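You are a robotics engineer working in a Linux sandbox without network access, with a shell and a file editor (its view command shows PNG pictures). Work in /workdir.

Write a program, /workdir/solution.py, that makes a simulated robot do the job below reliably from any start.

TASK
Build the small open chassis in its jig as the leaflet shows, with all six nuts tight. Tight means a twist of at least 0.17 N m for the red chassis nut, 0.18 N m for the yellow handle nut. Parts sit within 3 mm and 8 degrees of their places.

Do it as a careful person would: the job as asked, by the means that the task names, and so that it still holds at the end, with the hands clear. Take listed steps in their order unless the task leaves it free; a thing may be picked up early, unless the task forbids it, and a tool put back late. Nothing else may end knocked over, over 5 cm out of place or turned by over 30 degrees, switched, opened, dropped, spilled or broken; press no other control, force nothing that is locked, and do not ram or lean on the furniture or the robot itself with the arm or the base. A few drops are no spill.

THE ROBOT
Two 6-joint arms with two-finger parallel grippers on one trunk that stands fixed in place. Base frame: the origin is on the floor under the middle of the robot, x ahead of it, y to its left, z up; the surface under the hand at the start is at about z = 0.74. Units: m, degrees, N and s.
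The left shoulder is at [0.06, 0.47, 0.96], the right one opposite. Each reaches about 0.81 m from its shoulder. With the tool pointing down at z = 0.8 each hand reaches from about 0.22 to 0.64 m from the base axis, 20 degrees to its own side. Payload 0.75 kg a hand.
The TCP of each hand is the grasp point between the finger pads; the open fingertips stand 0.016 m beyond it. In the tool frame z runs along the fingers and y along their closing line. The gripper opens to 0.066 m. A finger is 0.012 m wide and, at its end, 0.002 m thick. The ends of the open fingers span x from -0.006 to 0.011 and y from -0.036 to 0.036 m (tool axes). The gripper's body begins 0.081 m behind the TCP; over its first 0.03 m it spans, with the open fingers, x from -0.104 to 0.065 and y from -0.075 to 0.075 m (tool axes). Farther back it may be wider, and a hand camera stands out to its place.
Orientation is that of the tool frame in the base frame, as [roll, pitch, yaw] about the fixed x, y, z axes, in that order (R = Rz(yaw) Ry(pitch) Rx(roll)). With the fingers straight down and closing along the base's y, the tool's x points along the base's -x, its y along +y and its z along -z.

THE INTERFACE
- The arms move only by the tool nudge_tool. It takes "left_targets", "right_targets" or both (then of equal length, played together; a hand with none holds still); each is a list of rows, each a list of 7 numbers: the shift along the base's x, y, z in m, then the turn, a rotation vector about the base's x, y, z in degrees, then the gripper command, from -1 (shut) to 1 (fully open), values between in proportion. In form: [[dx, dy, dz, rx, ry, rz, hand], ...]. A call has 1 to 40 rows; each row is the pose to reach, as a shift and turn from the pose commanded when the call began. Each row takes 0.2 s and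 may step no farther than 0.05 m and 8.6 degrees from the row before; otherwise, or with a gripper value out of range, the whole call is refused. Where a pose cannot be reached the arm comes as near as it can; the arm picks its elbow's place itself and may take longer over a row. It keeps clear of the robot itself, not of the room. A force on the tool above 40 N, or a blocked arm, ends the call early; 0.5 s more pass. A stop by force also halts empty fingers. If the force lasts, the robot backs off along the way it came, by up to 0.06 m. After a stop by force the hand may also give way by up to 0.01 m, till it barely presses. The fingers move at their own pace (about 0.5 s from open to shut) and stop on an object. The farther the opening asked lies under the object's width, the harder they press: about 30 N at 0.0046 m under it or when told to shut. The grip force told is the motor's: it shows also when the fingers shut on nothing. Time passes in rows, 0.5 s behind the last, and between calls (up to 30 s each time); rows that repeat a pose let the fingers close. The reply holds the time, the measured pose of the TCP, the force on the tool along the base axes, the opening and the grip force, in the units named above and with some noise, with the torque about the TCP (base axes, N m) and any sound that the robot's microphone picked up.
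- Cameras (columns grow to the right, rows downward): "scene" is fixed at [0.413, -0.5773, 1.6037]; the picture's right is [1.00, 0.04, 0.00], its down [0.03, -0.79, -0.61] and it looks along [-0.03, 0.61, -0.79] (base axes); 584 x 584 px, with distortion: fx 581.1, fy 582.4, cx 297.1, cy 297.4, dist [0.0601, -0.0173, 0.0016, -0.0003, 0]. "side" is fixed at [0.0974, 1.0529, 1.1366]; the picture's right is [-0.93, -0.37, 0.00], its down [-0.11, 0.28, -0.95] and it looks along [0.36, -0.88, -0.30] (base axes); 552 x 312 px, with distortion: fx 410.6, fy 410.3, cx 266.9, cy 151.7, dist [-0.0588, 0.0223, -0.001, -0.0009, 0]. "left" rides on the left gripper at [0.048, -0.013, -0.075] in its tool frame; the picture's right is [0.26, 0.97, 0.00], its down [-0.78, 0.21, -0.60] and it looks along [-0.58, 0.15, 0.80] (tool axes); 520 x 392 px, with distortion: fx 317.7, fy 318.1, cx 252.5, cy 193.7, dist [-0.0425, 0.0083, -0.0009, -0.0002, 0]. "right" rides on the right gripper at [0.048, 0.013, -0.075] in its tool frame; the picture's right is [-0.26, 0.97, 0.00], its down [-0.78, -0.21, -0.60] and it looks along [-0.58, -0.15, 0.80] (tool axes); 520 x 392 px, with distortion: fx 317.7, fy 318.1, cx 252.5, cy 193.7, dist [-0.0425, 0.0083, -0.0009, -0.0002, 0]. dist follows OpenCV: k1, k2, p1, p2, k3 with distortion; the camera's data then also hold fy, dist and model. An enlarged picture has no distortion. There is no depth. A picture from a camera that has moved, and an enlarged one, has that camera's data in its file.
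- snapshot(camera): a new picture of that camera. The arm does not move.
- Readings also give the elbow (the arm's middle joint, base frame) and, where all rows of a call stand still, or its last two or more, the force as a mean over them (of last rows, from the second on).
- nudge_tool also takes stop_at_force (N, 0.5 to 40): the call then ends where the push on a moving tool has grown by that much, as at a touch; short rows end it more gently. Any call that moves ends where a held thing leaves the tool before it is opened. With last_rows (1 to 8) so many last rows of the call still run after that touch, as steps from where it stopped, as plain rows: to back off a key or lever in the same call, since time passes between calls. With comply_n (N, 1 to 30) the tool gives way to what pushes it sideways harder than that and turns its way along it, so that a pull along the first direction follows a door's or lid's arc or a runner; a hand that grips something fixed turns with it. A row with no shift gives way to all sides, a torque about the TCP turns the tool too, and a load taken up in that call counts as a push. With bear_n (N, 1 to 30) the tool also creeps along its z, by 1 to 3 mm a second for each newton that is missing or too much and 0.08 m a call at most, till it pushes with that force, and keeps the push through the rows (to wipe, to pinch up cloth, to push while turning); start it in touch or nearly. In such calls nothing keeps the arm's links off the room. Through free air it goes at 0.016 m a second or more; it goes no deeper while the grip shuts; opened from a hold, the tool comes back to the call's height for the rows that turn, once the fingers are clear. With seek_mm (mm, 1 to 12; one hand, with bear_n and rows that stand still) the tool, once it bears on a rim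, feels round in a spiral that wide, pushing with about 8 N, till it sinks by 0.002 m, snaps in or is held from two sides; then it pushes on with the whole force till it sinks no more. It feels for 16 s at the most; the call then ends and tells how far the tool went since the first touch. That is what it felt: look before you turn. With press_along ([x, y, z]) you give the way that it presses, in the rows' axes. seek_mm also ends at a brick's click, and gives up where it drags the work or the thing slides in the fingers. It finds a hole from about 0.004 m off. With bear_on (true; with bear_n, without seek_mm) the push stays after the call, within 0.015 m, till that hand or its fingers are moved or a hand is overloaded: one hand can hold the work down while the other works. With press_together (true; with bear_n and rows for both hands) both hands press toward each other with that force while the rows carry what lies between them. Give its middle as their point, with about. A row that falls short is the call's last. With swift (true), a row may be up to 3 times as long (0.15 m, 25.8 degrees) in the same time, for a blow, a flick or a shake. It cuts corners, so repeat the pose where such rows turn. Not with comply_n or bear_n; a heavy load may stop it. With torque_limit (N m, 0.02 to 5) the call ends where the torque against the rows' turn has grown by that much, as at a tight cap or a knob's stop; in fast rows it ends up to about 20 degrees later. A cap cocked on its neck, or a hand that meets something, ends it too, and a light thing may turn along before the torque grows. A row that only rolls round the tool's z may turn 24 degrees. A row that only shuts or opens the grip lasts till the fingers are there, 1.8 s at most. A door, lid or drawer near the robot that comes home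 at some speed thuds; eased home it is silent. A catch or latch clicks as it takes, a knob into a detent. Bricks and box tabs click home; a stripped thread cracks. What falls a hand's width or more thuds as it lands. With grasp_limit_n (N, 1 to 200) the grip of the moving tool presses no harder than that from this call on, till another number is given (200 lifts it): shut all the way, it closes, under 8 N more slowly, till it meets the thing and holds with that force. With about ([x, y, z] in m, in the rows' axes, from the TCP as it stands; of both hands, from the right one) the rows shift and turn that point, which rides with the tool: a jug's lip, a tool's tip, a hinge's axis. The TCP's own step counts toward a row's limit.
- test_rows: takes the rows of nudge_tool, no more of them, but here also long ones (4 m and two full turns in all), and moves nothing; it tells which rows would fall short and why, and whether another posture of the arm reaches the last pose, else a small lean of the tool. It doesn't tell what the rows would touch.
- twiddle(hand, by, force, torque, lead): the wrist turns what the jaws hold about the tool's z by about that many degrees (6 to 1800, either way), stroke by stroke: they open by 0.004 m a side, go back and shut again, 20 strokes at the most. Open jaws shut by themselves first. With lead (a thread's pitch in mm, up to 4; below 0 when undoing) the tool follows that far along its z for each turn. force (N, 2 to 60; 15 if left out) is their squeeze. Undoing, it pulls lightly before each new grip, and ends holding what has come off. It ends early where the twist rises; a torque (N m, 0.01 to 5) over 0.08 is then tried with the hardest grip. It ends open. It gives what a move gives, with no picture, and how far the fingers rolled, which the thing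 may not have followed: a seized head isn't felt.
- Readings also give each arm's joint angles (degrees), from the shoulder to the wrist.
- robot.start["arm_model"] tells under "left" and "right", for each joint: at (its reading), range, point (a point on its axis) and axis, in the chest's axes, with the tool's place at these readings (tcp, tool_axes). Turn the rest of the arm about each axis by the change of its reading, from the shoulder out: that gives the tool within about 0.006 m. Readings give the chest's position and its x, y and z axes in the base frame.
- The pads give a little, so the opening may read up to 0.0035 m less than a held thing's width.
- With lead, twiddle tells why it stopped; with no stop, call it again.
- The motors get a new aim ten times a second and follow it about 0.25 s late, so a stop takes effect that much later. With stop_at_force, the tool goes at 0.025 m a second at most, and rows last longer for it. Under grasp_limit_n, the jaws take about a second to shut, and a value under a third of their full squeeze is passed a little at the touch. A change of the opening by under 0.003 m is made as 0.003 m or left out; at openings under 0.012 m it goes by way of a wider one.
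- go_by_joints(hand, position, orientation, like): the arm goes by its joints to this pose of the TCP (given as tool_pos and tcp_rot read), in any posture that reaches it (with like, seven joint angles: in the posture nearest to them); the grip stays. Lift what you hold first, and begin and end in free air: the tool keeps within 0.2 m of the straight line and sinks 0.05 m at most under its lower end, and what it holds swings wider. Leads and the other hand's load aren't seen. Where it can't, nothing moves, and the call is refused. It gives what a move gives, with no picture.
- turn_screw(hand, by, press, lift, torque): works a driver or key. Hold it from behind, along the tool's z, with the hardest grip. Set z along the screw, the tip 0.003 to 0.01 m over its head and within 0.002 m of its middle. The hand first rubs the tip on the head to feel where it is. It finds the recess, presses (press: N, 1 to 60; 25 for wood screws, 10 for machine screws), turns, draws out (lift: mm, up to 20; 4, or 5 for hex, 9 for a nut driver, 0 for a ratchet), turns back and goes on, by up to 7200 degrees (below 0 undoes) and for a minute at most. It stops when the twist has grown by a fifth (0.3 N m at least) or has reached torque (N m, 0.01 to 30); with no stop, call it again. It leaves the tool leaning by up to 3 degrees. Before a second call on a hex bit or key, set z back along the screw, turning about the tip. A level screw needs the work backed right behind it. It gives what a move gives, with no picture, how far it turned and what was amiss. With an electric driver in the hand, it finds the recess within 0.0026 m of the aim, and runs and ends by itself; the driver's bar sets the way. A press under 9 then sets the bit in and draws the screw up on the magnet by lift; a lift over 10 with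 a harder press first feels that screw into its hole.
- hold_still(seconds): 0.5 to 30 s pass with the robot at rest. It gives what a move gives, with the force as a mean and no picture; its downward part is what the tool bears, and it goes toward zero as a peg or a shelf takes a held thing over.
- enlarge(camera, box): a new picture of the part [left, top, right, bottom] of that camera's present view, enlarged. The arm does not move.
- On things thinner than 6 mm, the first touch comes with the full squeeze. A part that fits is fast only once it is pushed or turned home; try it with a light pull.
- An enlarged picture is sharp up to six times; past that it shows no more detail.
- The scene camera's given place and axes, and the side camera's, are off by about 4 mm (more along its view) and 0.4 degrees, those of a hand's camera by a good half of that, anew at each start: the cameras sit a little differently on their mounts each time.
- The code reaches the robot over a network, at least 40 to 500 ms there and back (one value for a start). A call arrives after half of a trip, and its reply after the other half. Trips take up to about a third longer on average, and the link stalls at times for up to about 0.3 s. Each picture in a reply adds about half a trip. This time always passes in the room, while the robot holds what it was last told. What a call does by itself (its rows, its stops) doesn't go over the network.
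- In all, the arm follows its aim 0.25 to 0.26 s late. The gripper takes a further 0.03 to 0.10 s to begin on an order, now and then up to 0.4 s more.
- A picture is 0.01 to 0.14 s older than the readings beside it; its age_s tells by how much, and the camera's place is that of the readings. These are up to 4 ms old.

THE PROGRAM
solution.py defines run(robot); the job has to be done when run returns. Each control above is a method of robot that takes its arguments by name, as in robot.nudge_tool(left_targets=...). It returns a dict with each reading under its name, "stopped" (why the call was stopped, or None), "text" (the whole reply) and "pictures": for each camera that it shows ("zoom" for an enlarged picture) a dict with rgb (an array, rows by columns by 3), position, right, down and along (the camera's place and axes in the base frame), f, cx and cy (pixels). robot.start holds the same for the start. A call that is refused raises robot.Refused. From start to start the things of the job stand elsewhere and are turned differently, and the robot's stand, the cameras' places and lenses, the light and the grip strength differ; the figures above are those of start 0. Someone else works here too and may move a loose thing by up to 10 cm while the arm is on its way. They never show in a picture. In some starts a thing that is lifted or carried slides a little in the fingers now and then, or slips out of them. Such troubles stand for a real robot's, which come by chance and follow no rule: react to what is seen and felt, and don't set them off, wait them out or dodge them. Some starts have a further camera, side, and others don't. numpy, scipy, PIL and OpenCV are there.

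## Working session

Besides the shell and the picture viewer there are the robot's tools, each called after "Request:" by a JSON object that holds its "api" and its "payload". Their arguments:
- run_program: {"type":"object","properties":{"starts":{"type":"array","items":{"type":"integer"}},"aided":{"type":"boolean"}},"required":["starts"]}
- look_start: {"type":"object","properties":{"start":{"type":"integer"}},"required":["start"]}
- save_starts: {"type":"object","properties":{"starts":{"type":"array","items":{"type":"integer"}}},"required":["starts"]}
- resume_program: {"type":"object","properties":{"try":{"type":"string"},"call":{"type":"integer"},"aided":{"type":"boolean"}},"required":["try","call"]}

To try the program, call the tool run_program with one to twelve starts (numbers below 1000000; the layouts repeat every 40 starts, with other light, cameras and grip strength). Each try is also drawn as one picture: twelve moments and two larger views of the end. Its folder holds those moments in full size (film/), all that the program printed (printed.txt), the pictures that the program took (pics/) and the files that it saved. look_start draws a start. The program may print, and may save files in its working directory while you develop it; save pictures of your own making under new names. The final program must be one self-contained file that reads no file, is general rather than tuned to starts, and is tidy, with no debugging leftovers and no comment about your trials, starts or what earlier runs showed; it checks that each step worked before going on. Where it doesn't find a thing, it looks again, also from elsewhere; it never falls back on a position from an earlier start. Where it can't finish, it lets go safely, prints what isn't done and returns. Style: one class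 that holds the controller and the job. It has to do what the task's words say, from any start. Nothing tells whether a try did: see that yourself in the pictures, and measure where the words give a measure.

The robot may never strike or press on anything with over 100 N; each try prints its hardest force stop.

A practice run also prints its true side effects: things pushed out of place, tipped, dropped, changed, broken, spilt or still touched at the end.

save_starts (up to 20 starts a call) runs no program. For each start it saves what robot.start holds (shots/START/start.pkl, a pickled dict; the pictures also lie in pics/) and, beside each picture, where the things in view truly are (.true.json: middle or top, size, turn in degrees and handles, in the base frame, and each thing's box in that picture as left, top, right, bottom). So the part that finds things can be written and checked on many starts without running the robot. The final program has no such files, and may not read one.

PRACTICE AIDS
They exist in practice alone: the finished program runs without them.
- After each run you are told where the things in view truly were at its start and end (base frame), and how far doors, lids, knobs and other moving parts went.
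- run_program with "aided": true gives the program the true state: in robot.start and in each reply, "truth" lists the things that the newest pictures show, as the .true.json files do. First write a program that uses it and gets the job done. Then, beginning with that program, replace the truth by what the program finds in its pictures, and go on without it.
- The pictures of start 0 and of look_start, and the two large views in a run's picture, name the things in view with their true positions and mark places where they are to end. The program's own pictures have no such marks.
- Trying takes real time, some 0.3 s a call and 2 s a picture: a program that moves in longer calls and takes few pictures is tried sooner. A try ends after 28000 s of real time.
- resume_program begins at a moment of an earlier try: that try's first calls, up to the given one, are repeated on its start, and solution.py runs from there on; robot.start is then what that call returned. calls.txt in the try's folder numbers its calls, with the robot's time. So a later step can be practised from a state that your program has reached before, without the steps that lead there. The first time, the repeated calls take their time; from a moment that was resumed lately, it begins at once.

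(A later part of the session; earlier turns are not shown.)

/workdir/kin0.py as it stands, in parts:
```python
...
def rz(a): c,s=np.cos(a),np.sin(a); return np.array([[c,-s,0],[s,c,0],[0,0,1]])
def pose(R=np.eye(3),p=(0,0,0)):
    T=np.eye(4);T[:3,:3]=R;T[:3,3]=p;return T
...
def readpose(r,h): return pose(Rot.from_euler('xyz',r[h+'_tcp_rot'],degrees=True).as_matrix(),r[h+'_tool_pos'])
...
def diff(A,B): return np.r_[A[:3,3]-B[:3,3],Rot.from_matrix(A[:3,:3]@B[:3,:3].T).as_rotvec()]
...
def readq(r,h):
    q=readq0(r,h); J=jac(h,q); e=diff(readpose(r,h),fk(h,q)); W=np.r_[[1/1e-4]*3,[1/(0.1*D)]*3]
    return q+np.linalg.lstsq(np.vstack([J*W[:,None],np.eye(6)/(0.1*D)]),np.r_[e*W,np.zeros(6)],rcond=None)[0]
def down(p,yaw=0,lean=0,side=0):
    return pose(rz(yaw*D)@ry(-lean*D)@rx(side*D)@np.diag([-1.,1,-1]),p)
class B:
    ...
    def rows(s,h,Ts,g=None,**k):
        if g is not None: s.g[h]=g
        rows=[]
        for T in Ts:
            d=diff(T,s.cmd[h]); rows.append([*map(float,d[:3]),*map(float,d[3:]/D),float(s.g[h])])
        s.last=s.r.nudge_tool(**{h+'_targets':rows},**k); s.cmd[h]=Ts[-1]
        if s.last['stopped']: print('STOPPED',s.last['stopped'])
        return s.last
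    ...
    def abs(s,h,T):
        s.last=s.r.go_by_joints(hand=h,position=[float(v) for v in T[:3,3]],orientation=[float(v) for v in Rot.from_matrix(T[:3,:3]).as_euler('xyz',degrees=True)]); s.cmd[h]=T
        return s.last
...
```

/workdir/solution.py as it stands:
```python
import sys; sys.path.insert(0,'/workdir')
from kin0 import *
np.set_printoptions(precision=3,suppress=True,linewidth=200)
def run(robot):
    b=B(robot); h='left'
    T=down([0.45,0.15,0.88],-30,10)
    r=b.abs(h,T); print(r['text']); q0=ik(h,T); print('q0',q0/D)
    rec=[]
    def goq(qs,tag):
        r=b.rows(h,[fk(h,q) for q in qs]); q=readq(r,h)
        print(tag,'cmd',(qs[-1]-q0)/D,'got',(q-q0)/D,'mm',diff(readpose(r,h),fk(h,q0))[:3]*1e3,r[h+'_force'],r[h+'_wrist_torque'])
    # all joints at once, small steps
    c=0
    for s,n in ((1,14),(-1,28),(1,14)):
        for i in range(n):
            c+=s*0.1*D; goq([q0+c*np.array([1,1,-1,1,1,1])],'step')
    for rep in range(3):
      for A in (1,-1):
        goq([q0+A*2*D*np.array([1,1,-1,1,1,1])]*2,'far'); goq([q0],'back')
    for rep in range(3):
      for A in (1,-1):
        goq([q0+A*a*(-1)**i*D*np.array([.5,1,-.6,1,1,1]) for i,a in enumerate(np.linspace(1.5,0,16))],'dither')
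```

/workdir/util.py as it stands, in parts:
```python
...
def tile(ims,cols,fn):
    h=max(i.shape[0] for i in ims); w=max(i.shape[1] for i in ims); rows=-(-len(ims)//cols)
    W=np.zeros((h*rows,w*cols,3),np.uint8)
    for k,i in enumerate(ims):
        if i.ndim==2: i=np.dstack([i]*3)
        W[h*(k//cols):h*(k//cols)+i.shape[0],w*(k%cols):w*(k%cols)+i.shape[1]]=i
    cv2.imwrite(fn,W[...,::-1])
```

```bash
cd /workdir; ls -la --time-style=full-iso runs/*start0/printed.txt runs/*start1/printed.txt runs/*start[01]/solution.py; cat runs/005*/printed.txt | cut -c1-200
```

```text
-rw-r--r-- 1 agent agent  1792 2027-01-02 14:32:23.750954931 +0000 runs/002_start0/printed.txt
-rw-r--r-- 1 agent agent   606 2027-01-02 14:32:14.677436234 +0000 runs/002_start0/solution.py
-rw-r--r-- 1 agent agent  8062 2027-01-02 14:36:53.696186164 +0000 runs/004_start0/printed.txt
-rw-r--r-- 1 agent agent  1097 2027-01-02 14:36:29.041741079 +0000 runs/004_start0/solution.py
-rw-r--r-- 1 agent agent 11572 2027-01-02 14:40:17.346974906 +0000 runs/005_start0/printed.txt
-rw-r--r-- 1 agent agent   947 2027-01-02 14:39:24.749760396 +0000 runs/005_start0/solution.py
-rw-r--r-- 1 agent agent 11571 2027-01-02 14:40:12.686974710 +0000 runs/005_start1/printed.txt
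-rw-r--r-- 1 agent agent   947 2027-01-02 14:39:24.157357422 +0000 runs/005_start1/solution.py
time_s: 1.6
left_tool_pos: [0.4448, 0.1538, 0.8727]
left_tcp_rot: [179.9, 8.5, 150.1]
left_force: [-7.8, 7.1, 1.3]
left_wrist_torque: [0.09, 0.26, 0.06]
left_finger_gap: 0.0661
left_finger_force: 0.1
left_joint angles: [40.1, 28.6, 0.0, 85.9, -1.9, 57.1, 11.0]
left_elbow: [0.2102, 0.3438, 1.1949]
right_tool_pos: [0.2869, -0.0126, 1.0084]
right_tcp_rot: [-179.1, -0.6, -179.7]
right_force: [-5.8, -11.2, -5.6]
right_wrist_torque: [0.26, -0.15, 0.0]
right_finger_gap: 0.0661
right_finger_force: 0.1
right_joint angles: [63.6, 33.7, 0.0, 50.2, 0.1, 97.2, 63.2]
right_elbow: [0.156, -0.2769, 1.1759]
chest position: [-0.0001, 0.0002, 0.9601]
chest axes: [[1.0, 0.0, 0.0], [0.0, 1.0, 0.0], [0.0, 0.0, 1.0]]
q0 [-40.058  28.244  85.11    2.077  56.813 -11.046]
step cmd [ 0.1  0.1 -0.1  0.1  0.1  0.1] got [ 0.007  0.433  0.688 -0.062  0.26   0.027] mm [-4.2  3.4 -7.6] [-5.8, 4.0, 2.5] [0.1, 0.27, 0.06]
step cmd [ 0.2  0.2 -0.2  0.2  0.2  0.2] got [-0.013  0.525  0.542  0.096  0.229  0.124] mm [-3.4  3.1 -7.6] [-8.9, 8.1, -0.1] [-0.23, -0.09, 0.05]
step cmd [ 0.3  0.3 -0.3  0.3  0.3  0.3] got [0.187 0.54  0.555 0.136 0.228 0.112] mm [-2.3  4.6 -7.8] [-9.3, 7.3, -0.1] [-0.21, -0.07, 0.05]
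step cmd [ 0.4  0.4 -0.4  0.4  0.4  0.4] got [0.215 0.535 0.563 0.128 0.231 0.129] mm [-2.2  4.8 -7.8] [-9.3, 6.9, 0.5] [-0.17, -0.03, 0.04]
step cmd [ 0.5  0.5 -0.5  0.5  0.5  0.5] got [0.439 0.65  0.543 0.116 0.216 0.341] mm [-1.   6.3 -8.7] [-7.8, 5.3, 1.0] [0.0, 0.11, 0.04]
step cmd [ 0.6  0.6 -0.6  0.6  0.6  0.6] got [0.437 0.702 0.558 0.319 0.199 0.333] mm [-0.7  6.8 -9.2] [-7.1, 5.0, 2.0] [0.11, 0.21, 0.06]
step cmd [ 0.7  0.7 -0.7  0.7  0.7  0.7] got [0.481 1.028 0.04  0.854 0.702 0.413] mm [ 1.1  7.9 -9.5] [-9.0, 7.6, 0.4] [-0.17, -0.24, -0.01]
step cmd [ 0.8  0.8 -0.8  0.8  0.8  0.8] got [ 0.643  1.158 -0.16   0.721  0.911  0.633] mm [ 1.9  8.6 -9.7] [-7.4, 5.7, 0.4] [-0.04, -0.22, -0.05]
step cmd [ 0.9  0.9 -0.9  0.9  0.9  0.9] got [ 0.907  1.128 -0.124  0.714  0.868  0.815] mm [ 3.3 10.4 -9.6] [-6.2, 5.2, 1.8] [0.1, -0.02, -0.04]
step cmd [ 1.  1. -1.  1.  1.  1.] got [ 0.878  1.336 -0.139  0.902  0.835  0.797] mm [  3.4  10.7 -11.3] [-6.3, 4.5, 1.9] [0.15, 0.27, 0.04]
step cmd [ 1.1  1.1 -1.1  1.1  1.1  1.1] got [ 0.944  1.341 -0.145  1.017  0.835  0.849] mm [  4.   11.4 -11.3] [-4.9, 3.9, 1.5] [0.0, 0.15, 0.06]
step cmd [ 1.2  1.2 -1.2  1.2  1.2  1.2] got [ 1.126  1.381 -0.171  1.006  0.808  0.942] mm [  5.1  12.5 -11.5] [-1.7, 1.9, 2.0] [0.08, 0.17, 0.08]
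step cmd [ 1.3  1.3 -1.3  1.3  1.3  1.3] got [ 1.256  1.588 -0.381  1.09   1.006  1.036] mm [  6.1  13.5 -12.3] [-8.7, 6.6, 0.7] [-0.24, -0.12, 0.03]
step cmd [ 1.4  1.4 -1.4  1.4  1.4  1.4] got [ 1.254  1.879 -0.862  1.145  1.624  1.031] mm [  6.3  13.6 -12.6] [-9.5, 8.6, 0.5] [-0.24, -0.14, 0.07]
step cmd [ 1.3  1.3 -1.3  1.3  1.3  1.3] got [ 1.254  1.879 -0.862  1.145  1.624  1.031] mm [  6.3  13.6 -12.6] [-6.4, 5.9, -0.1] [-0.26, -0.15, 0.01]
step cmd [ 1.2  1.2 -1.2  1.2  1.2  1.2] got [ 1.244  1.888 -0.878  1.155  1.443  1.02 ] mm [  6.8  13.1 -12.5] [1.7, -2.3, 2.2] [0.21, 0.18, -0.03]
step cmd [ 1.1  1.1 -1.1  1.1  1.1  1.1] got [ 1.283  1.946 -0.897  1.128  1.398  1.046] mm [  7.1  13.2 -12.9] [-1.6, 2.2, 0.7] [0.14, 0.05, -0.03]
step cmd [ 1.  1. -1.  1.  1.  1.] got [ 1.185  1.926 -0.883  1.134  1.413  0.946] mm [  6.5  12.6 -12.8] [2.1, -1.4, 0.2] [0.06, -0.05, -0.01]
step cmd [ 0.9  0.9 -0.9  0.9  0.9  0.9] got [ 1.052  1.925 -0.874  1.135  1.317  0.829] mm [  6.   11.5 -12.8] [4.8, -4.0, 1.4] [0.21, 0.14, 0.0]
step cmd [ 0.8  0.8 -0.8  0.8  0.8  0.8] got [ 0.896  1.923 -0.871  1.121  1.322  0.705] mm [  5.1  10.4 -12.8] [3.0, -2.7, 0.8] [0.2, 0.17, -0.04]
step cmd [ 0.7  0.7 -0.7  0.7  0.7  0.7] got [ 0.883  1.931 -0.535  0.809  0.733  0.722] mm [  4.5   9.5 -14.4] [7.4, -5.4, 0.6] [0.23, 0.16, -0.02]
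step cmd [ 0.6  0.6 -0.6  0.6  0.6  0.6] got [ 0.833  1.932 -0.537  0.792  0.733  0.702] mm [  4.2   9.1 -14.4] [6.1, -3.8, -0.5] [0.14, 0.08, -0.04]
step cmd [ 0.5  0.5 -0.5  0.5  0.5  0.5] got [ 0.556  1.954 -0.495  0.822  0.717  0.555] mm [  2.6   7.4 -14.8] [6.3, -3.7, -1.2] [0.15, 0.08, -0.04]
step cmd [ 0.4  0.4 -0.4  0.4  0.4  0.4] got [ 0.546  1.941 -0.396  0.451  0.608  0.549] mm [  1.7   6.6 -15.2] [9.7, -7.2, -0.5] [0.27, 0.18, -0.03]
step cmd [ 0.3  0.3 -0.3  0.3  0.3  0.3] got [ 0.5    1.954 -0.341  0.452  0.603  0.525] mm [  1.2   6.5 -15.6] [9.0, -7.7, -1.6] [0.19, 0.15, -0.04]
step cmd [ 0.2  0.2 -0.2  0.2  0.2  0.2] got [ 0.303  1.93  -0.359  0.454  0.617  0.527] mm [  0.2   5.1 -15.3] [6.0, -4.4, -2.9] [0.03, -0.08, -0.04]
step cmd [ 0.1  0.1 -0.1  0.1  0.1  0.1] got [ 0.229  1.894 -0.299  0.2    0.566  0.211] mm [ -0.8   4.1 -15.3] [9.5, -7.5, -1.7] [0.2, 0.13, -0.04]
step cmd [0. 0. 0. 0. 0. 0.] got [-0.013  1.918 -0.147  0.227  0.35   0.129] mm [ -2.2   2.6 -16.2] [11.0, -8.6, -2.0] [0.17, 0.18, -0.03]
step cmd [-0.1 -0.1  0.1 -0.1 -0.1 -0.1] got [-0.141  1.929  0.011  0.221  0.304 -0.084] mm [ -3.5   2.2 -17.1] [12.5, -9.7, -2.8] [0.12, 0.17, 0.02]
step cmd [-0.2 -0.2  0.2 -0.2 -0.2 -0.2] got [-0.148  1.704  0.413 -0.165 -0.026 -0.035] mm [ -4.9   1.8 -17.1] [10.8, -9.1, -3.5] [0.2, 0.09, -0.04]
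step cmd [-0.3 -0.3  0.3 -0.3 -0.3 -0.3] got [-0.148  1.704  0.413 -0.165 -0.026 -0.035] mm [ -4.9   1.8 -17.1] [8.1, -6.5, -3.5] [0.16, 0.07, -0.05]
step cmd [-0.4 -0.4  0.4 -0.4 -0.4 -0.4] got [-0.356  1.732  0.365 -0.184 -0.066 -0.083] mm [ -5.8   0.1 -17.1] [7.8, -5.8, -4.5] [0.05, -0.1, -0.03]
step cmd [-0.5 -0.5  0.5 -0.5 -0.5 -0.5] got [-0.343  1.609  0.395 -0.445 -0.068 -0.451] mm [ -6.2  -0.4 -16.2] [9.3, -8.1, -3.4] [0.16, 0.06, -0.05]
step cmd [-0.6 -0.6  0.6 -0.6 -0.6 -0.6] got [-0.47   1.575  0.436 -0.449 -0.087 -0.563] mm [ -7.   -1.2 -16.1] [11.7, -10.3, -2.7] [0.25, 0.19, -0.03]
step cmd [-0.7 -0.7  0.7 -0.7 -0.7 -0.7] got [-0.794  1.517  0.416 -0.479 -0.057 -0.864] mm [ -8.8  -3.5 -15.5] [10.4, -8.8, -4.0] [0.08, 0.05, -0.02]
step cmd [-0.8 -0.8  0.8 -0.8 -0.8 -0.8] got [-0.779  1.32   0.768 -0.82  -0.348 -0.863] mm [ -9.9  -3.7 -15.5] [11.6, -9.7, -3.4] [0.24, 0.16, -0.01]
step cmd [-0.9 -0.9  0.9 -0.9 -0.9 -0.9] got [-0.783  1.259  0.776 -0.812 -0.371 -0.866] mm [ -9.8  -3.8 -15. ] [9.4, -7.9, -2.6] [0.13, -0.04, -0.07]
step cmd [-1. -1.  1. -1. -1. -1.] got [-0.84   1.276  0.727 -0.867 -0.383 -0.879] mm [-10.   -4.5 -14.9] [9.9, -8.2, -3.8] [0.09, -0.04, -0.02]
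step cmd [-1.1 -1.1  1.1 -1.1 -1.1 -1.1] got [-0.819  1.089  0.854 -1.148 -0.473 -0.839] mm [-10.5  -4.9 -13.9] [7.2, -6.0, -3.1] [0.08, -0.02, -0.05]
step cmd [-1.2 -1.2  1.2 -1.2 -1.2 -1.2] got [-0.876  1.092  0.849 -1.15  -0.475 -0.867] mm [-10.8  -5.3 -13.9] [10.1, -8.8, -4.0] [0.21, 0.14, 0.0]
step cmd [-1.3 -1.3  1.3 -1.3 -1.3 -1.3] got [-1.092  0.773  1.153 -1.152 -1.074 -1.018] mm [-11.4  -7.3 -12.4] [10.8, -9.1, -2.4] [0.19, 0.26, -0.01]
step cmd [-1.4 -1.4  1.4 -1.4 -1.4 -1.4] got [-1.35   0.692  1.267 -1.15  -1.221 -1.245] mm [-12.9  -9.  -12.2] [12.4, -10.6, -2.7] [0.1, 0.17, -0.02]
step cmd [-1.3 -1.3  1.3 -1.3 -1.3 -1.3] got [-1.354  0.544  1.42  -1.151 -1.254 -1.247] mm [-13.3  -8.7 -11.7] [11.4, -9.2, -3.4] [0.13, 0.18, 0.0]
step cmd [-1.2 -1.2  1.2 -1.2 -1.2 -1.2] got [-1.347  0.537  1.43  -1.148 -1.25  -1.244] mm [-13.3  -8.6 -11.7] [9.6, -10.3, -3.5] [0.23, 0.2, -0.01]
step cmd [-1.1 -1.1  1.1 -1.1 -1.1 -1.1] got [-1.125  0.577  1.434 -1.162 -1.374 -1.079] mm [-11.8  -7.4 -12. ] [9.5, -9.4, -2.5] [0.19, 0.15, 0.0]
step cmd [-1. -1.  1. -1. -1. -1.] got [-1.119  0.579  1.431 -0.958 -1.36  -1.085] mm [-11.4  -6.9 -12. ] [4.7, -3.9, -4.9] [-0.27, -0.14, 0.01]
step cmd [-0.9 -0.9  0.9 -0.9 -0.9 -0.9] got [-0.876  0.573  1.455 -0.969 -0.952 -0.865] mm [-11.2  -4.3 -12.3] [-2.4, 1.2, -3.5] [-0.17, -0.26, -0.03]
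step cmd [-0.8 -0.8  0.8 -0.8 -0.8 -0.8] got [-0.861  0.56   1.475 -0.964 -0.944 -0.859] mm [-11.2  -4.1 -12.3] [-1.6, 1.7, -4.3] [-0.11, -0.31, -0.05]
step cmd [-0.7 -0.7  0.7 -0.7 -0.7 -0.7] got [-0.86   0.565  1.357 -0.801 -0.78  -0.854] mm [-10.8  -3.8 -11.8] [-4.0, 2.7, -3.6] [-0.27, -0.18, 0.04]
step cmd [-0.6 -0.6  0.6 -0.6 -0.6 -0.6] got [-0.82   0.566  1.317 -0.804 -0.781 -0.883] mm [-10.4  -3.7 -11.6] [-3.5, 3.5, -3.5] [-0.28, -0.13, 0.02]
step cmd [-0.5 -0.5  0.5 -0.5 -0.5 -0.5] got [-0.694  0.542  1.3   -0.795 -0.767 -0.872] mm [ -9.6  -2.9 -11.3] [-1.1, 1.3, -0.8] [-0.02, 0.05, 0.06]
step cmd [-0.4 -0.4  0.4 -0.4 -0.4 -0.4] got [-0.644  0.574  1.147 -0.31  -0.489 -0.683] mm [ -8.5  -1.4 -10.9] [-5.9, 4.4, -2.9] [-0.28, -0.13, 0.09]
step cmd [-0.3 -0.3  0.3 -0.3 -0.3 -0.3] got [-0.516  0.563  1.072 -0.265 -0.474 -0.482] mm [ -7.4  -0.7 -10.4] [-3.4, 2.6, -2.2] [-0.19, -0.06, 0.03]
step cmd [-0.2 -0.2  0.2 -0.2 -0.2 -0.2] got [-0.403  0.595  1.038 -0.267 -0.496 -0.376] mm [ -6.6  -0.1 -10.5] [-5.4, 4.0, -2.1] [-0.1, -0.04, 0.03]
step cmd [-0.1 -0.1  0.1 -0.1 -0.1 -0.1] got [-0.339  0.558  0.654 -0.091  0.04  -0.287] mm [-5.6  0.5 -8.4] [-7.9, 6.8, -0.9] [-0.27, -0.16, 0.03]
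step cmd [0. 0. 0. 0. 0. 0.] got [-0.128  0.564  0.637 -0.087  0.096 -0.283] mm [-4.5  2.  -8.4] [-7.1, 5.2, 0.2] [-0.12, 0.02, 0.05]
far cmd [ 2.  2. -2.  2.  2.  2.] got [ 2.168  2.38  -1.219  1.81   1.603  1.806] mm [ 13.4  20.7 -15. ] [-8.5, 7.3, -1.0] [-0.23, -0.17, 0.05]
back cmd [0. 0. 0. 0. 0. 0.] got [-0.09   1.968 -0.084  0.307  0.425 -0.081] mm [ -3.    2.7 -17. ] [12.0, -10.6, -3.1] [0.26, 0.12, -0.04]
far cmd [-2. -2.  2. -2. -2. -2.] got [-1.989 -0.008  1.813 -1.779 -1.606 -1.972] mm [-18.3 -14.1  -8.8] [10.2, -10.2, -2.5] [0.28, 0.12, -0.07]
back cmd [0. 0. 0. 0. 0. 0.] got [ 0.232  0.155  1.031 -0.453 -0.182  0.047] mm [-3.7  4.  -6.8] [-7.9, 7.2, -0.1] [-0.24, -0.12, 0.05]
far cmd [ 2.  2. -2.  2.  2.  2.] got [ 2.109  2.103 -0.958  1.706  1.745  1.857] mm [ 11.7  21.  -14. ] [-9.8, 8.4, -1.2] [-0.32, -0.18, 0.04]
back cmd [0. 0. 0. 0. 0. 0.] got [-0.034  2.029  0.023  0.292  0.246  0.197] mm [ -2.8   3.1 -18. ] [12.2, -8.7, -1.8] [0.22, 0.1, -0.05]
far cmd [-2. -2.  2. -2. -2. -2.] got [-1.963 -0.247  2.488 -1.794 -1.942 -1.759] mm [-19.9 -12.4 -10.1] [11.0, -9.6, -2.3] [0.28, 0.13, -0.06]
back cmd [0. 0. 0. 0. 0. 0.] got [ 0.203  0.086  1.267 -0.478 -0.467  0.038] mm [-4.1  3.9 -7.3] [-9.3, 7.4, -0.1] [-0.3, -0.12, 0.03]
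far cmd [ 2.  2. -2.  2.  2.  2.] got [ 2.274  2.351 -1.172  1.599  2.005  2.32 ] mm [ 12.3  22.  -15.2] [-9.0, 8.1, -0.1] [-0.28, -0.16, 0.03]
back cmd [0. 0. 0. 0. 0. 0.] got [ 0.282  2.323 -0.471 -0.065  0.569  0.704] mm [ -0.8   3.7 -18.2] [11.9, -10.6, -2.9] [0.28, 0.1, -0.05]
far cmd [-2. -2.  2. -2. -2. -2.] got [-1.816  0.229  1.595 -2.041 -1.436 -1.467] mm [-17.6 -13.7  -9.8] [10.4, -10.2, -2.3] [0.27, 0.12, -0.08]
back cmd [0. 0. 0. 0. 0. 0.] got [ 0.237  0.27   0.946 -0.491 -0.3    0.16 ] mm [-3.2  3.5 -7.3] [-6.2, 5.8, -0.1] [-0.18, -0.05, 0.05]
dither cmd [0. 0. 0. 0. 0. 0.] got [-0.018  1.196  0.533  0.042  0.19   0.028] mm [ -4.2   3.5 -13.4] [-3.6, 2.7, -2.0] [0.0, -0.06, 0.0]
dither cmd [0. 0. 0. 0. 0. 0.] got [-0.024  1.116  0.482  0.114  0.121 -0.092] mm [ -3.6   3.2 -12.4] [3.9, -3.1, -0.8] [0.04, -0.02, -0.01]
dither cmd [0. 0. 0. 0. 0. 0.] got [-0.012  1.29   0.597  0.135 -0.106 -0.146] mm [ -3.6   3.4 -14.4] [2.5, -1.0, -2.3] [0.03, -0.13, -0.01]
dither cmd [0. 0. 0. 0. 0. 0.] got [-0.001  1.133  0.259 -0.086  0.156  0.126] mm [ -3.    2.2 -11.4] [0.2, 0.3, -1.8] [-0.08, -0.2, -0.01]
dither cmd [0. 0. 0. 0. 0. 0.] got [-0.006  1.164  0.294 -0.055  0.245  0.114] mm [ -3.4   2.6 -11.9] [0.3, 0.6, -1.1] [-0.02, -0.1, 0.01]
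dither cmd [0. 0. 0. 0. 0. 0.] got [ 0.066  1.161  0.415 -0.056  0.243  0.049] mm [ -3.5   3.5 -12.5] [-1.5, 0.7, -2.3] [0.03, -0.11, -0.03]
time_s: 1.5
left_tool_pos: [0.4437, 0.1532, 0.8729]
left_tcp_rot: [179.8, 8.5, 149.7]
left_force: [-8.9, 8.5, 0.6]
left_wrist_torque: [0.08, 0.28, 0.04]
left_finger_gap: 0.066
left_finger_force: 0.2
left_joint angles: [40.2, 28.6, 0.0, 85.9, -1.9, 57.2, 10.8]
left_elbow: [0.2101, 0.344, 1.1948]
right_tool_pos: [0.3482, -0.0501, 1.0266]
right_tcp_rot: [-179.2, -0.7, -179.7]
right_force: [3.2, 4.7, 2.5]
right_wrist_torque: [-0.03, 0.07, 0.01]
right_finger_gap: 0.066
right_finger_force: 0.0
right_joint angles: [55.5, 34.0, 0.0, 46.2, 0.2, 100.8, 55.1]
right_elbow: [0.183, -0.2909, 1.1752]
chest position: [0.0, 0.0001, 0.9601]
chest axes: [[1.0, 0.0, 0.0], [0.0, 1.0, 0.0], [0.0, 0.0, 1.0]]
q0 [-40.058  28.244  85.11    2.077  56.813 -11.046]
step cmd [ 0.1  0.1 -0.1  0.1  0.1  0.1] got [-0.107  0.413  0.786 -0.089  0.347  0.126] mm [-5.5  3.1 -8. ] [-9.0, 7.3, 1.8] [0.13, 0.28, 0.08]
step cmd [ 0.2  0.2 -0.2  0.2  0.2  0.2] got [ 0.149  0.599  0.576 -0.079  0.315  0.152] mm [-3.3  4.2 -8.5] [-9.4, 7.4, 0.5] [0.14, 0.23, 0.09]
step cmd [ 0.3  0.3 -0.3  0.3  0.3  0.3] got [0.173 0.882 0.239 0.226 0.406 0.131] mm [-1.7  4.3 -9.2] [-10.1, 7.7, -0.7] [-0.26, -0.19, 0.0]
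step cmd [ 0.4  0.4 -0.4  0.4  0.4  0.4] got [0.244 0.881 0.24  0.233 0.406 0.164] mm [-1.3  4.8 -9.2] [-8.1, 6.5, 0.4] [-0.27, -0.19, 0.02]
step cmd [ 0.5  0.5 -0.5  0.5  0.5  0.5] got [0.463 0.962 0.257 0.243 0.424 0.319] mm [ -0.3   6.5 -10. ] [-10.1, 7.5, 0.5] [-0.1, -0.11, 0.09]
step cmd [ 0.6  0.6 -0.6  0.6  0.6  0.6] got [0.484 1.035 0.113 0.43  0.505 0.727] mm [ 0.5  6.8 -9.9] [-9.7, 7.6, -0.6] [-0.28, -0.15, 0.04]
step cmd [ 0.7  0.7 -0.7  0.7  0.7  0.7] got [0.727 1.044 0.137 0.414 0.497 0.951] mm [  1.7   8.5 -10.1] [-7.2, 5.2, 0.9] [-0.09, 0.03, 0.07]
step cmd [ 0.8  0.8 -0.8  0.8  0.8  0.8] got [0.763 1.047 0.132 0.404 0.494 1.022] mm [  1.9   8.7 -10.1] [-7.9, 5.6, 2.1] [-0.07, 0.0, 0.04]
step cmd [ 0.9  0.9 -0.9  0.9  0.9  0.9] got [0.749 1.012 0.155 0.696 0.536 0.985] mm [ 2.2  9.4 -9.9] [-4.2, 2.5, 2.1] [-0.07, 0.07, 0.04]
step cmd [ 1.  1. -1.  1.  1.  1.] got [ 1.021  1.32  -0.05   0.706  0.73   1.317] mm [  3.7  11.3 -11.6] [-9.8, 8.4, -0.7] [-0.15, -0.25, -0.04]
step cmd [ 1.1  1.1 -1.1  1.1  1.1  1.1] got [ 1.039  1.477 -0.164  0.91   0.804  1.321] mm [  4.3  11.8 -12.4] [-9.6, 8.0, -0.8] [-0.22, -0.11, 0.07]
step cmd [ 1.2  1.2 -1.2  1.2  1.2  1.2] got [ 1.039  1.477 -0.164  0.91   0.804  1.321] mm [  4.3  11.8 -12.4] [-10.5, 8.2, -0.8] [-0.27, -0.11, 0.0]
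step cmd [ 1.3  1.3 -1.3  1.3  1.3  1.3] got [ 1.23   1.484 -0.188  1.112  0.811  1.313] mm [  5.8  13.5 -12.3] [-7.8, 5.4, 0.9] [-0.18, -0.07, 0.03]
step cmd [ 1.4  1.4 -1.4  1.4  1.4  1.4] got [ 1.398  1.854 -0.689  1.146  1.229  1.544] mm [  7.4  14.3 -13.1] [-10.1, 7.8, -0.4] [-0.19, -0.27, -0.03]
step cmd [ 1.3  1.3 -1.3  1.3  1.3  1.3] got [ 1.406  1.848 -0.68   1.149  1.233  1.547] mm [  7.4  14.4 -13.1] [-7.9, 6.1, -1.5] [-0.21, -0.27, 0.01]
step cmd [ 1.2  1.2 -1.2  1.2  1.2  1.2] got [ 1.406  1.848 -0.68   1.149  1.233  1.547] mm [  7.4  14.4 -13.1] [-7.2, 5.3, 0.2] [-0.2, -0.24, -0.04]
step cmd [ 1.1  1.1 -1.1  1.1  1.1  1.1] got [ 1.221  1.851 -0.672  1.153  1.297  1.254] mm [  6.2  13.3 -13.2] [0.4, -0.6, 0.7] [0.13, 0.22, 0.03]
step cmd [ 1.  1. -1.  1.  1.  1.] got [ 1.18   1.855 -0.672  1.121  1.231  1.143] mm [  6.1  12.8 -13.2] [0.7, -0.3, 0.9] [0.11, 0.22, 0.06]
step cmd [ 0.9  0.9 -0.9  0.9  0.9  0.9] got [ 0.941  1.795 -0.649  1.135  1.272  0.971] mm [  4.7  11.3 -12.8] [0.5, 0.3, 0.7] [0.11, 0.25, 0.04]
step cmd [ 0.8  0.8 -0.8  0.8  0.8  0.8] got [ 0.939  1.811 -0.514  0.923  0.647  0.968] mm [  5.3   9.9 -13.4] [5.9, -4.9, 1.2] [0.28, 0.19, 0.0]
step cmd [ 0.7  0.7 -0.7  0.7  0.7  0.7] got [ 0.906  1.819 -0.335  0.957  0.648  0.94 ] mm [  4.4  10.4 -14.4] [8.5, -5.1, 0.5] [0.27, 0.19, -0.02]
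step cmd [ 0.6  0.6 -0.6  0.6  0.6  0.6] got [ 0.67   1.859 -0.345  0.909  0.618  0.835] mm [  3.1   8.6 -14.7] [4.4, -3.5, -1.1] [0.05, -0.03, -0.04]
step cmd [ 0.5  0.5 -0.5  0.5  0.5  0.5] got [ 0.622  1.842 -0.329  0.853  0.534  0.328] mm [  2.9   8.  -14.6] [6.4, -5.6, -0.7] [0.28, 0.17, -0.06]
step cmd [ 0.4  0.4 -0.4  0.4  0.4  0.4] got [ 0.411  1.817 -0.25   0.796  0.543  0.139] mm [  1.3   6.7 -14.8] [7.5, -5.3, -1.0] [0.13, 0.04, -0.07]
step cmd [ 0.3  0.3 -0.3  0.3  0.3  0.3] got [ 0.404  1.814 -0.188  0.631  0.499  0.13 ] mm [  0.8   6.4 -15.1] [9.8, -8.1, -0.4] [0.19, 0.08, -0.05]
step cmd [ 0.2  0.2 -0.2  0.2  0.2  0.2] got [ 0.325  1.848 -0.189  0.527  0.471  0.118] mm [  0.2   5.6 -15.4] [5.9, -3.4, -2.9] [-0.03, -0.17, -0.06]
step cmd [ 0.1  0.1 -0.1  0.1  0.1  0.1] got [ 0.257  1.826 -0.194  0.438  0.516  0.159] mm [ -0.4   5.  -15.2] [5.8, -3.9, -3.3] [-0.06, -0.24, -0.09]
step cmd [0. 0. 0. 0. 0. 0.] got [ 0.171  1.823  0.046 -0.101  0.303  0.11 ] mm [ -2.4   3.6 -16.4] [11.0, -10.3, -2.6] [0.25, 0.17, -0.03]
step cmd [-0.1 -0.1  0.1 -0.1 -0.1 -0.1] got [ 0.159  1.786  0.154 -0.105  0.226  0.105] mm [ -2.7   3.7 -16.6] [9.8, -8.5, -2.4] [0.25, 0.14, -0.06]
step cmd [-0.2 -0.2  0.2 -0.2 -0.2 -0.2] got [-0.029  1.789  0.169 -0.101  0.225  0.109] mm [ -3.8   2.5 -16.7] [9.3, -6.7, -4.4] [0.1, -0.02, -0.04]
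step cmd [-0.3 -0.3  0.3 -0.3 -0.3 -0.3] got [-0.098  1.566  0.391 -0.127 -0.008  0.031] mm [ -4.3   2.  -15.8] [11.4, -9.6, -1.9] [0.26, 0.2, -0.05]
step cmd [-0.4 -0.4  0.4 -0.4 -0.4 -0.4] got [-0.261  1.452  0.538 -0.17  -0.156 -0.088] mm [ -5.4   0.9 -15.5] [8.3, -6.7, -3.1] [0.05, -0.03, -0.06]
step cmd [-0.5 -0.5  0.5 -0.5 -0.5 -0.5] got [-0.456  1.466  0.533 -0.197 -0.17  -0.277] mm [ -6.5  -0.5 -15.6] [6.0, -5.6, -4.5] [-0.03, -0.09, -0.05]
step cmd [-0.6 -0.6  0.6 -0.6 -0.6 -0.6] got [-0.641  1.326  0.575 -0.188 -0.341 -0.917] mm [ -7.1  -2.1 -14.5] [12.6, -10.2, -2.8] [0.25, 0.19, -0.05]
step cmd [-0.7 -0.7  0.7 -0.7 -0.7 -0.7] got [-0.648  1.175  0.709 -0.696 -0.414 -0.779] mm [ -8.3  -3.1 -13.9] [10.8, -9.8, -2.2] [0.23, 0.11, -0.03]
step cmd [-0.8 -0.8  0.8 -0.8 -0.8 -0.8] got [-0.634  1.175  0.705 -0.81  -0.383 -0.791] mm [ -8.5  -3.2 -13.9] [11.2, -9.5, -2.7] [0.2, 0.14, -0.01]
step cmd [-0.9 -0.9  0.9 -0.9 -0.9 -0.9] got [-0.744  1.183  0.73  -0.796 -0.388 -0.75 ] mm [ -9.2  -3.8 -14.1] [9.9, -8.1, -2.6] [0.15, 0.07, -0.02]
step cmd [-1. -1.  1. -1. -1. -1.] got [-0.808  0.928  0.998 -0.868 -0.717 -0.76 ] mm [ -9.7  -4.4 -13.1] [12.2, -10.1, -2.5] [0.29, 0.16, -0.06]
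step cmd [-1.1 -1.1  1.1 -1.1 -1.1 -1.1] got [-1.038  0.873  1.17  -0.866 -0.783 -0.976] mm [-11.5  -5.5 -13.5] [12.0, -10.2, -2.3] [0.24, 0.19, -0.04]
step cmd [-1.2 -1.2  1.2 -1.2 -1.2 -1.2] got [-1.131  0.828  1.169 -0.888 -0.824 -1.064] mm [-11.9  -6.3 -13.1] [10.9, -8.7, -3.0] [0.11, 0.06, 0.01]
step cmd [-1.3 -1.3  1.3 -1.3 -1.3 -1.3] got [-1.277  0.664  1.259 -0.919 -1.051 -1.175] mm [-12.4  -7.7 -12. ] [10.5, -8.7, -2.4] [0.31, 0.18, -0.06]
step cmd [-1.4 -1.4  1.4 -1.4 -1.4 -1.4] got [-1.272  0.621  1.286 -1.372 -1.016 -1.344] mm [-13.4  -8.5 -11.8] [10.3, -8.7, -2.9] [0.2, 0.11, -0.11]
step cmd [-1.3 -1.3  1.3 -1.3 -1.3 -1.3] got [-1.295  0.546  1.41  -1.287 -1.022 -1.38 ] mm [-13.8  -8.1 -11.8] [9.0, -7.9, -2.4] [0.06, 0.18, 0.02]
step cmd [-1.2 -1.2  1.2 -1.2 -1.2 -1.2] got [-1.295  0.546  1.41  -1.287 -1.022 -1.38 ] mm [-13.8  -8.1 -11.8] [7.6, -6.7, -3.1] [0.02, 0.17, 0.06]
step cmd [-1.1 -1.1  1.1 -1.1 -1.1 -1.1] got [-1.201  0.549  1.424 -1.278 -1.024 -1.286] mm [-13.3  -7.4 -11.9] [8.6, -7.9, -3.9] [0.09, 0.15, 0.03]
step cmd [-1. -1.  1. -1. -1. -1.] got [-1.145  0.594  1.391 -0.973 -0.87  -1.246] mm [-12.7  -6.1 -12.2] [3.0, -2.6, -3.0] [-0.1, -0.02, 0.06]
step cmd [-0.9 -0.9  0.9 -0.9 -0.9 -0.9] got [-1.081  0.598  1.385 -0.974 -0.873 -1.164] mm [-12.3  -5.7 -12.2] [9.1, -8.0, -2.4] [0.22, 0.27, 0.03]
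step cmd [-0.8 -0.8  0.8 -0.8 -0.8 -0.8] got [-0.99   0.602  1.341 -0.984 -0.877 -1.066] mm [-11.6  -5.3 -12. ] [7.9, -7.5, -1.9] [0.2, 0.26, 0.01]
step cmd [-0.7 -0.7  0.7 -0.7 -0.7 -0.7] got [-0.995  0.614  1.364 -0.606 -0.693 -1.076] mm [-11.5  -4.  -12.3] [-1.8, 1.9, -3.6] [-0.2, -0.07, 0.01]
step cmd [-0.6 -0.6  0.6 -0.6 -0.6 -0.6] got [-0.733  0.582  1.377 -0.608 -0.673 -0.995] mm [-10.1  -2.2 -12.1] [-1.2, 1.0, -3.5] [-0.15, -0.03, 0.09]
step cmd [-0.5 -0.5  0.5 -0.5 -0.5 -0.5] got [-0.662  0.586  1.37  -0.625 -0.677 -0.905] mm [ -9.7  -1.8 -12.1] [-0.3, 0.7, -2.6] [0.02, 0.09, 0.0]
step cmd [-0.4 -0.4  0.4 -0.4 -0.4 -0.4] got [-0.635  0.589  1.37  -0.366 -0.698 -0.567] mm [ -9.   -1.1 -12.1] [-5.3, 3.6, -3.7] [-0.25, -0.15, 0.03]
step cmd [-0.3 -0.3  0.3 -0.3 -0.3 -0.3] got [-0.565  0.581  1.04  -0.351 -0.288 -0.482] mm [ -8.2  -0.9 -10.5] [-6.8, 5.3, -1.7] [-0.18, -0.2, 0.03]
step cmd [-0.2 -0.2  0.2 -0.2 -0.2 -0.2] got [-0.343  0.588  1.049 -0.356 -0.294 -0.271] mm [ -7.    0.6 -10.6] [-4.2, 3.7, -0.6] [-0.06, -0.03, 0.02]
step cmd [-0.1 -0.1  0.1 -0.1 -0.1 -0.1] got [-0.102  0.579  1.006 -0.378 -0.292  0.004] mm [ -5.5   2.  -10.3] [-5.1, 3.2, -0.8] [-0.07, -0.09, 0.0]
step cmd [0. 0. 0. 0. 0. 0.] got [-0.087  0.58   1.005 -0.373 -0.294  0.06 ] mm [ -5.4   2.1 -10.3] [-6.1, 6.0, -1.8] [-0.22, -0.18, 0.02]
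far cmd [ 2.  2. -2.  2.  2.  2.] got [ 2.014  2.319 -1.038  1.821  1.82   2.028] mm [ 11.3  20.7 -15.5] [-9.3, 7.6, -0.9] [-0.3, -0.19, 0.04]
back cmd [0. 0. 0. 0. 0. 0.] got [-0.127  1.925 -0.043  0.111  0.537  0.054] mm [ -4.    2.4 -16.9] [12.2, -9.7, -2.8] [0.25, 0.19, -0.04]
far cmd [-2. -2.  2. -2. -2. -2.] got [-2.072  0.023  1.837 -1.992 -1.581 -1.855] mm [-19.4 -14.9  -9.2] [11.9, -11.2, -1.5] [0.27, 0.18, -0.06]
back cmd [0. 0. 0. 0. 0. 0.] got [ 0.099  0.068  1.161 -0.557 -0.256  0.01 ] mm [-4.9  3.1 -6.7] [-8.8, 9.6, -0.3] [-0.29, -0.2, 0.01]
far cmd [ 2.  2. -2.  2.  2.  2.] got [ 2.076  2.184 -0.975  1.849  1.74   2.052] mm [ 11.8  21.1 -14.6] [-10.6, 8.5, 0.1] [-0.25, -0.18, 0.01]
back cmd [0. 0. 0. 0. 0. 0.] got [ 0.142  2.045 -0.187 -0.003  0.517  0.618] mm [ -2.2   3.5 -17.2] [11.7, -9.7, -1.4] [0.26, 0.14, -0.05]
far cmd [-2. -2.  2. -2. -2. -2.] got [-1.777 -0.046  1.688 -2.095 -1.261 -1.581] mm [-18.  -13.1  -8. ] [11.2, -9.9, -2.3] [0.28, 0.16, -0.1]
back cmd [0. 0. 0. 0. 0. 0.] got [ 0.054 -0.045  1.44  -0.187 -0.57  -0.366] mm [-4.7  3.8 -7. ] [-8.3, 7.6, -0.4] [-0.31, -0.15, 0.06]
far cmd [ 2.  2. -2.  2.  2.  2.] got [ 2.041  2.059 -0.838  1.753  1.654  1.957] mm [ 11.2  20.8 -14.2] [-9.4, 7.3, 0.4] [-0.31, -0.17, 0.01]
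back cmd [0. 0. 0. 0. 0. 0.] got [ 0.063  2.07  -0.287 -0.     0.505  0.479] mm [ -2.2   2.6 -16.9] [11.4, -9.9, -2.8] [0.29, 0.14, -0.04]
far cmd [-2. -2.  2. -2. -2. -2.] got [-1.757  0.042  1.715 -1.981 -1.288 -1.655] mm [-17.8 -12.6  -8.9] [11.3, -9.2, -2.7] [0.29, 0.15, -0.07]
back cmd [0. 0. 0. 0. 0. 0.] got [-0.037  0.355  0.8    0.03  -0.151 -0.071] mm [-3.6  2.7 -7.3] [-8.9, 7.0, -0.2] [-0.16, -0.25, -0.02]
dither cmd [0. 0. 0. 0. 0. 0.] got [ 0.15   1.147  0.292 -0.171  0.348  0.124] mm [ -3.    3.6 -11.8] [-5.8, 5.1, -2.5] [-0.26, -0.18, 0.05]
dither cmd [0. 0. 0. 0. 0. 0.] got [0.127 1.151 0.273 0.117 0.119 0.133] mm [ -1.9   3.5 -11.6] [0.2, 0.9, -1.8] [-0.24, -0.13, -0.01]
dither cmd [0. 0. 0. 0. 0. 0.] got [ 0.015  1.343  0.54  -0.148  0.153  0.145] mm [ -4.5   3.4 -14.7] [3.6, -3.2, -1.9] [0.16, 0.1, -0.03]
dither cmd [0. 0. 0. 0. 0. 0.] got [ 0.052  1.087  0.246 -0.002  0.489  0.031] mm [ -3.3   3.4 -11.1] [-4.8, 5.2, -2.8] [-0.22, -0.13, 0.05]
dither cmd [0. 0. 0. 0. 0. 0.] got [ 0.037  1.309  0.535  0.125 -0.153 -0.169] mm [ -3.    3.4 -14.2] [10.1, -8.7, -0.8] [0.27, 0.17, -0.02]
dither cmd [0. 0. 0. 0. 0. 0.] got [ 0.032  0.958  0.556  0.11  -0.083  0.086] mm [ -2.9   3.2 -11.3] [-2.8, 3.0, -2.5] [-0.11, -0.29, -0.04]
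```

```bash
cd /workdir; cat >> util.py <<'E'
def plot(panels,fn,w=900,h=220,cols=2):
    ims=[]; C=[(200,0,0),(0,140,0),(0,0,220),(200,120,0),(160,0,160),(0,150,150),(0,0,0)]
    for title,series in panels:
        im=np.full((h,w,3),255,np.uint8)
        series=[(np.arange(len(s)),np.asarray(s,float)) if not isinstance(s,tuple) else (np.asarray(s[0],float),np.asarray(s[1],float)) for s in series]
        x0=min(s[0].min() for s in series);x1=max(s[0].max() for s in series);y0=min(s[1].min() for s in series);y1=max(s[1].max() for s in series)+1e-9
        for k in range(5):
            y=h-10-k*(h-30)//4; cv2.line(im,(45,y),(w,y),(225,225,225)); cv2.putText(im,'%.3g'%(y0+k*(y1-y0)/4),(0,y),0,0.4,(0,0,0))
        for (x,y),c in zip(series,C*3):
            P=np.c_[50+(x-x0)/(x1-x0+1e-9)*(w-60),h-10-(y-y0)/(y1-y0)*(h-30)].astype(np.int32)
            cv2.polylines(im,[P],False,c,1,cv2.LINE_AA)
            for p in P: cv2.circle(im,tuple(int(v) for v in p),2,c,-1)
        cv2.putText(im,title+'  x %.3g..%.3g'%(x0,x1),(50,12),0,0.45,(0,0,0)); ims.append(im)
    tile(ims,cols,fn)
E
cat > solution.py <<'E'
import sys; sys.path.insert(0,'/workdir')
from kin0 import *
def run(robot):
    b=B(robot); h='left'
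    T=down([0.45,0.15,0.88],-40,10)
    r=b.abs(h,T); rec=[]
    which=0 if robot.start['left_tool_pos'][1]<0.35 else 1
    rad=rz(-40*D)[:,0]; tan=rz(-40*D)[:,1]; up=np.array([0,0,1.])
    def go(ps,tag,**k):
        r=b.rows(h,[pose(T[:3,:3],T[:3,3]+p) for p in ps],**k); rec.append((tag,ps[-1],r))
    if which==0:
        for tag,ax,st in (('tan',tan,0.0002),('rad',rad,0.0003),('up',up,0.0005)):
            for v in list(range(1,25))+list(range(23,-1,-1)): go([ax*v*st]*3,tag)
    else:
        rng=np.random.default_rng(0)
        for n in (1,4,10):
            for i in range(14):
                p=np.r_[rng.uniform(-.003,.003,2),0]
                go([p+up*0.025]*2,'hi'); go([p+up*0.025*(1-k/n) for k in range(1,n+1)],'n%d'%n)
        for i in range(14):
            p=np.r_[rng.uniform(-.003,.003,2),0]
            go([p+up*0.025]*2,'hi'); go([p],'stop',stop_at_force=30)
    pickle.dump(rec,open('rec.pkl','wb'))
E
```

```text
(no output)
```

Request:
{"api": "run_program", "payload": {"starts": [0,1]}}

```text
start 0: the program ran to its end; ended at 205 s after 145 calls; force stops 0; side effects: none; picture: runs/006_start0/film.png
truly, at the start (base frame, m): chassis foot middle [0.298, 0.329, 0.773], turned -86.0 degrees; chassis foot middle [0.303, 0.027, 0.773], turned 134.0 degrees; chassis foot middle [0.352, 0.258, 0.773], turned -58.0 degrees; chassis foot middle [0.533, -0.024, 0.773], turned -162.0 degrees; long black rail middle [0.429, 0.329, 0.755], turned 1.0 degrees; black cross rail middle [0.496, 0.438, 0.791], turned 13.0 degrees; silver upright middle [0.319, 0.455, 0.77], turned -45.0 degrees; blue board carrier middle [0.495, -0.078, 0.748], turned 0.0 degrees; long black rail middle [0.461, 0.377, 0.755], turned 2.0 degrees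; black cross rail middle [0.55, 0.542, 0.791], turned -21.0 degrees; silver upright middle [0.625, 0.405, 0.77], turned 64.0 degrees; blue board carrier middle [0.561, -0.189, 0.748], turned -16.0 degrees; orange carrying handle middle [0.379, -0.033, 0.758], turned 5.0 degrees; red chassis nut middle [0.315, -0.109, 0.747], turned -87.0 degrees; red chassis nut middle [0.641, -0.127, 0.747], turned 156.0 degrees; red chassis nut middle [0.386, -0.107, 0.747], turned 89.0 degrees
truly, at the end (base frame, m): chassis foot middle [0.298, 0.329, 0.773], turned -86.0 degrees; chassis foot middle [0.303, 0.027, 0.773], turned 134.0 degrees; chassis foot middle [0.352, 0.258, 0.773], turned -58.0 degrees; chassis foot middle [0.533, -0.024, 0.773], turned -162.0 degrees; long black rail middle [0.429, 0.329, 0.755], turned 1.0 degrees; black cross rail middle [0.496, 0.438, 0.791], turned 13.0 degrees; silver upright middle [0.319, 0.455, 0.77], turned -45.0 degrees; blue board carrier middle [0.495, -0.078, 0.748], turned 0.0 degrees; long black rail middle [0.461, 0.377, 0.755], turned 2.0 degrees; black cross rail middle [0.55, 0.542, 0.791], turned -21.0 degrees; silver upright middle [0.625, 0.405, 0.77], turned 64.0 degrees; blue board carrier middle [0.561, -0.189, 0.748], turned -16.0 degrees; orange carrying handle middle [0.379, -0.033, 0.758], turned 5.0 degrees; red chassis nut middle [0.315, -0.109, 0.747], turned -87.0 degrees; red chassis nut middle [0.641, -0.127, 0.747], turned 156.0 degrees; red chassis nut middle [0.386, -0.107, 0.747], turned 89.0 degrees

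start 1: the program ran to its end; ended at 158 s after 113 calls; force stops 0; side effects: none; picture: runs/006_start1/film.png
truly, at the start (base frame, m): chassis foot middle [0.307, 0.385, 0.773], turned -105.0 degrees; chassis foot middle [0.318, -0.036, 0.773], turned 148.0 degrees; chassis foot middle [0.315, 0.193, 0.773], turned 136.0 degrees; chassis foot middle [0.372, 0.023, 0.773], turned -156.0 degrees; long black rail middle [0.434, 0.33, 0.755], turned -171.0 degrees; black cross rail middle [0.49, 0.46, 0.791], turned -2.0 degrees; silver upright middle [0.566, 0.591, 0.77], turned 69.0 degrees; blue board carrier middle [0.491, -0.119, 0.748], turned -2.0 degrees; long black rail middle [0.457, 0.393, 0.755], turned -174.0 degrees; black cross rail middle [0.599, 0.526, 0.791], turned 8.0 degrees; silver upright middle [0.384, 0.469, 0.77], turned -13.0 degrees; blue board carrier middle [0.366, -0.147, 0.748], turned 97.0 degrees; orange carrying handle middle [0.461, -0.031, 0.758], turned 6.0 degrees; red chassis nut middle [0.477, -0.257, 0.747], turned 15.0 degrees; red chassis nut middle [0.302, -0.222, 0.747], turned -143.0 degrees; red chassis nut middle [0.318, -0.154, 0.747], turned 100.0 degrees
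truly, at the end (base frame, m): chassis foot middle [0.307, 0.385, 0.773], turned -105.0 degrees; chassis foot middle [0.318, -0.036, 0.773], turned 148.0 degrees; chassis foot middle [0.315, 0.193, 0.773], turned 136.0 degrees; chassis foot middle [0.372, 0.023, 0.773], turned -156.0 degrees; long black rail middle [0.434, 0.33, 0.755], turned -171.0 degrees; black cross rail middle [0.49, 0.46, 0.791], turned -2.0 degrees; silver upright middle [0.566, 0.591, 0.77], turned 69.0 degrees; blue board carrier middle [0.491, -0.119, 0.748], turned -2.0 degrees; long black rail middle [0.457, 0.393, 0.755], turned -174.0 degrees; black cross rail middle [0.599, 0.526, 0.791], turned 8.0 degrees; silver upright middle [0.384, 0.469, 0.77], turned -13.0 degrees; blue board carrier middle [0.366, -0.147, 0.748], turned 97.0 degrees; orange carrying handle middle [0.461, -0.031, 0.758], turned 6.0 degrees; red chassis nut middle [0.477, -0.257, 0.747], turned 15.0 degrees; red chassis nut middle [0.302, -0.222, 0.747], turned -143.0 degrees; red chassis nut middle [0.318, -0.154, 0.747], turned 100.0 degrees
```

```bash
cd /workdir; cat > a1.py <<'E'
from util import *; from kin0 import *
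np.set_printoptions(precision=2,suppress=True,linewidth=200)
R=rz(-40*D); T=down([0.45,0.15,0.88],-40,10); h='left'
rec=pickle.load(open('runs/006_start0/rec.pkl','rb'))
c=np.array([p for t,p,r in rec])@R*1e3; g=(np.array([r[h+'_tool_pos'] for t,p,r in rec])-T[:3,3])@R*1e3
q=np.array([readq(r,h) for t,p,r in rec])/D; qc=np.array([ik(h,pose(T[:3,:3],T[:3,3]+p)) for t,p,r in rec])/D
tau=np.array([jac(h,qq*D).T@np.r_[r.get(h+'_mean force',r[h+'_force']),r[h+'_wrist_torque']] for qq,(t,p,r) in zip(q,rec)])
P=[(n,[c[:,i],g[:,i]]) for i,n in enumerate(('rad','tan','up'))]
P+=[('q%d'%i,[qc[:,i],q[:,i]]) for i in range(6)]+[('tau%d'%i,[tau[:,i]]) for i in (0,1,2,3,4)]
plot(P,'pics/m1.png',h=190)
rec=pickle.load(open('runs/006_start1/rec.pkl','rb'))
for tag in ('hi','n1','n4','n10','stop'):
    e=np.array([(np.array(r[h+'_tool_pos'])-T[:3,3]-p)@R*1e3 for t,p,r in rec if t==tag]); a=np.array([diff(readpose(r,h),T)[3:]@R/D for t,p,r in rec if t==tag]); print(tag,e.mean(0),e.std(0),a.mean(0),a.std(0))
E
python3 a1.py
```

```text
hi [ -6.22  -0.11 -20.48] [0.83 1.28 1.81] [-0.05  2.44 -0.03] [0.06 0.19 0.04]
n1 [-1.51  0.63 -2.54] [0.94 1.08 0.62] [ 0.01  0.62 -0.01] [0.06 0.06 0.06]
n4 [-1.61  0.26 -2.64] [0.49 0.76 0.53] [-0.02  0.59 -0.02] [0.04 0.03 0.03]
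n10 [-1.49 -0.49 -2.91] [0.13 0.72 0.39] [-0.03  0.56 -0.06] [0.05 0.05 0.04]
stop [-1.16 -0.4  -3.2 ] [0.67 1.2  0.83] [-0.03  0.56 -0.05] [0.05 0.05 0.04]
```

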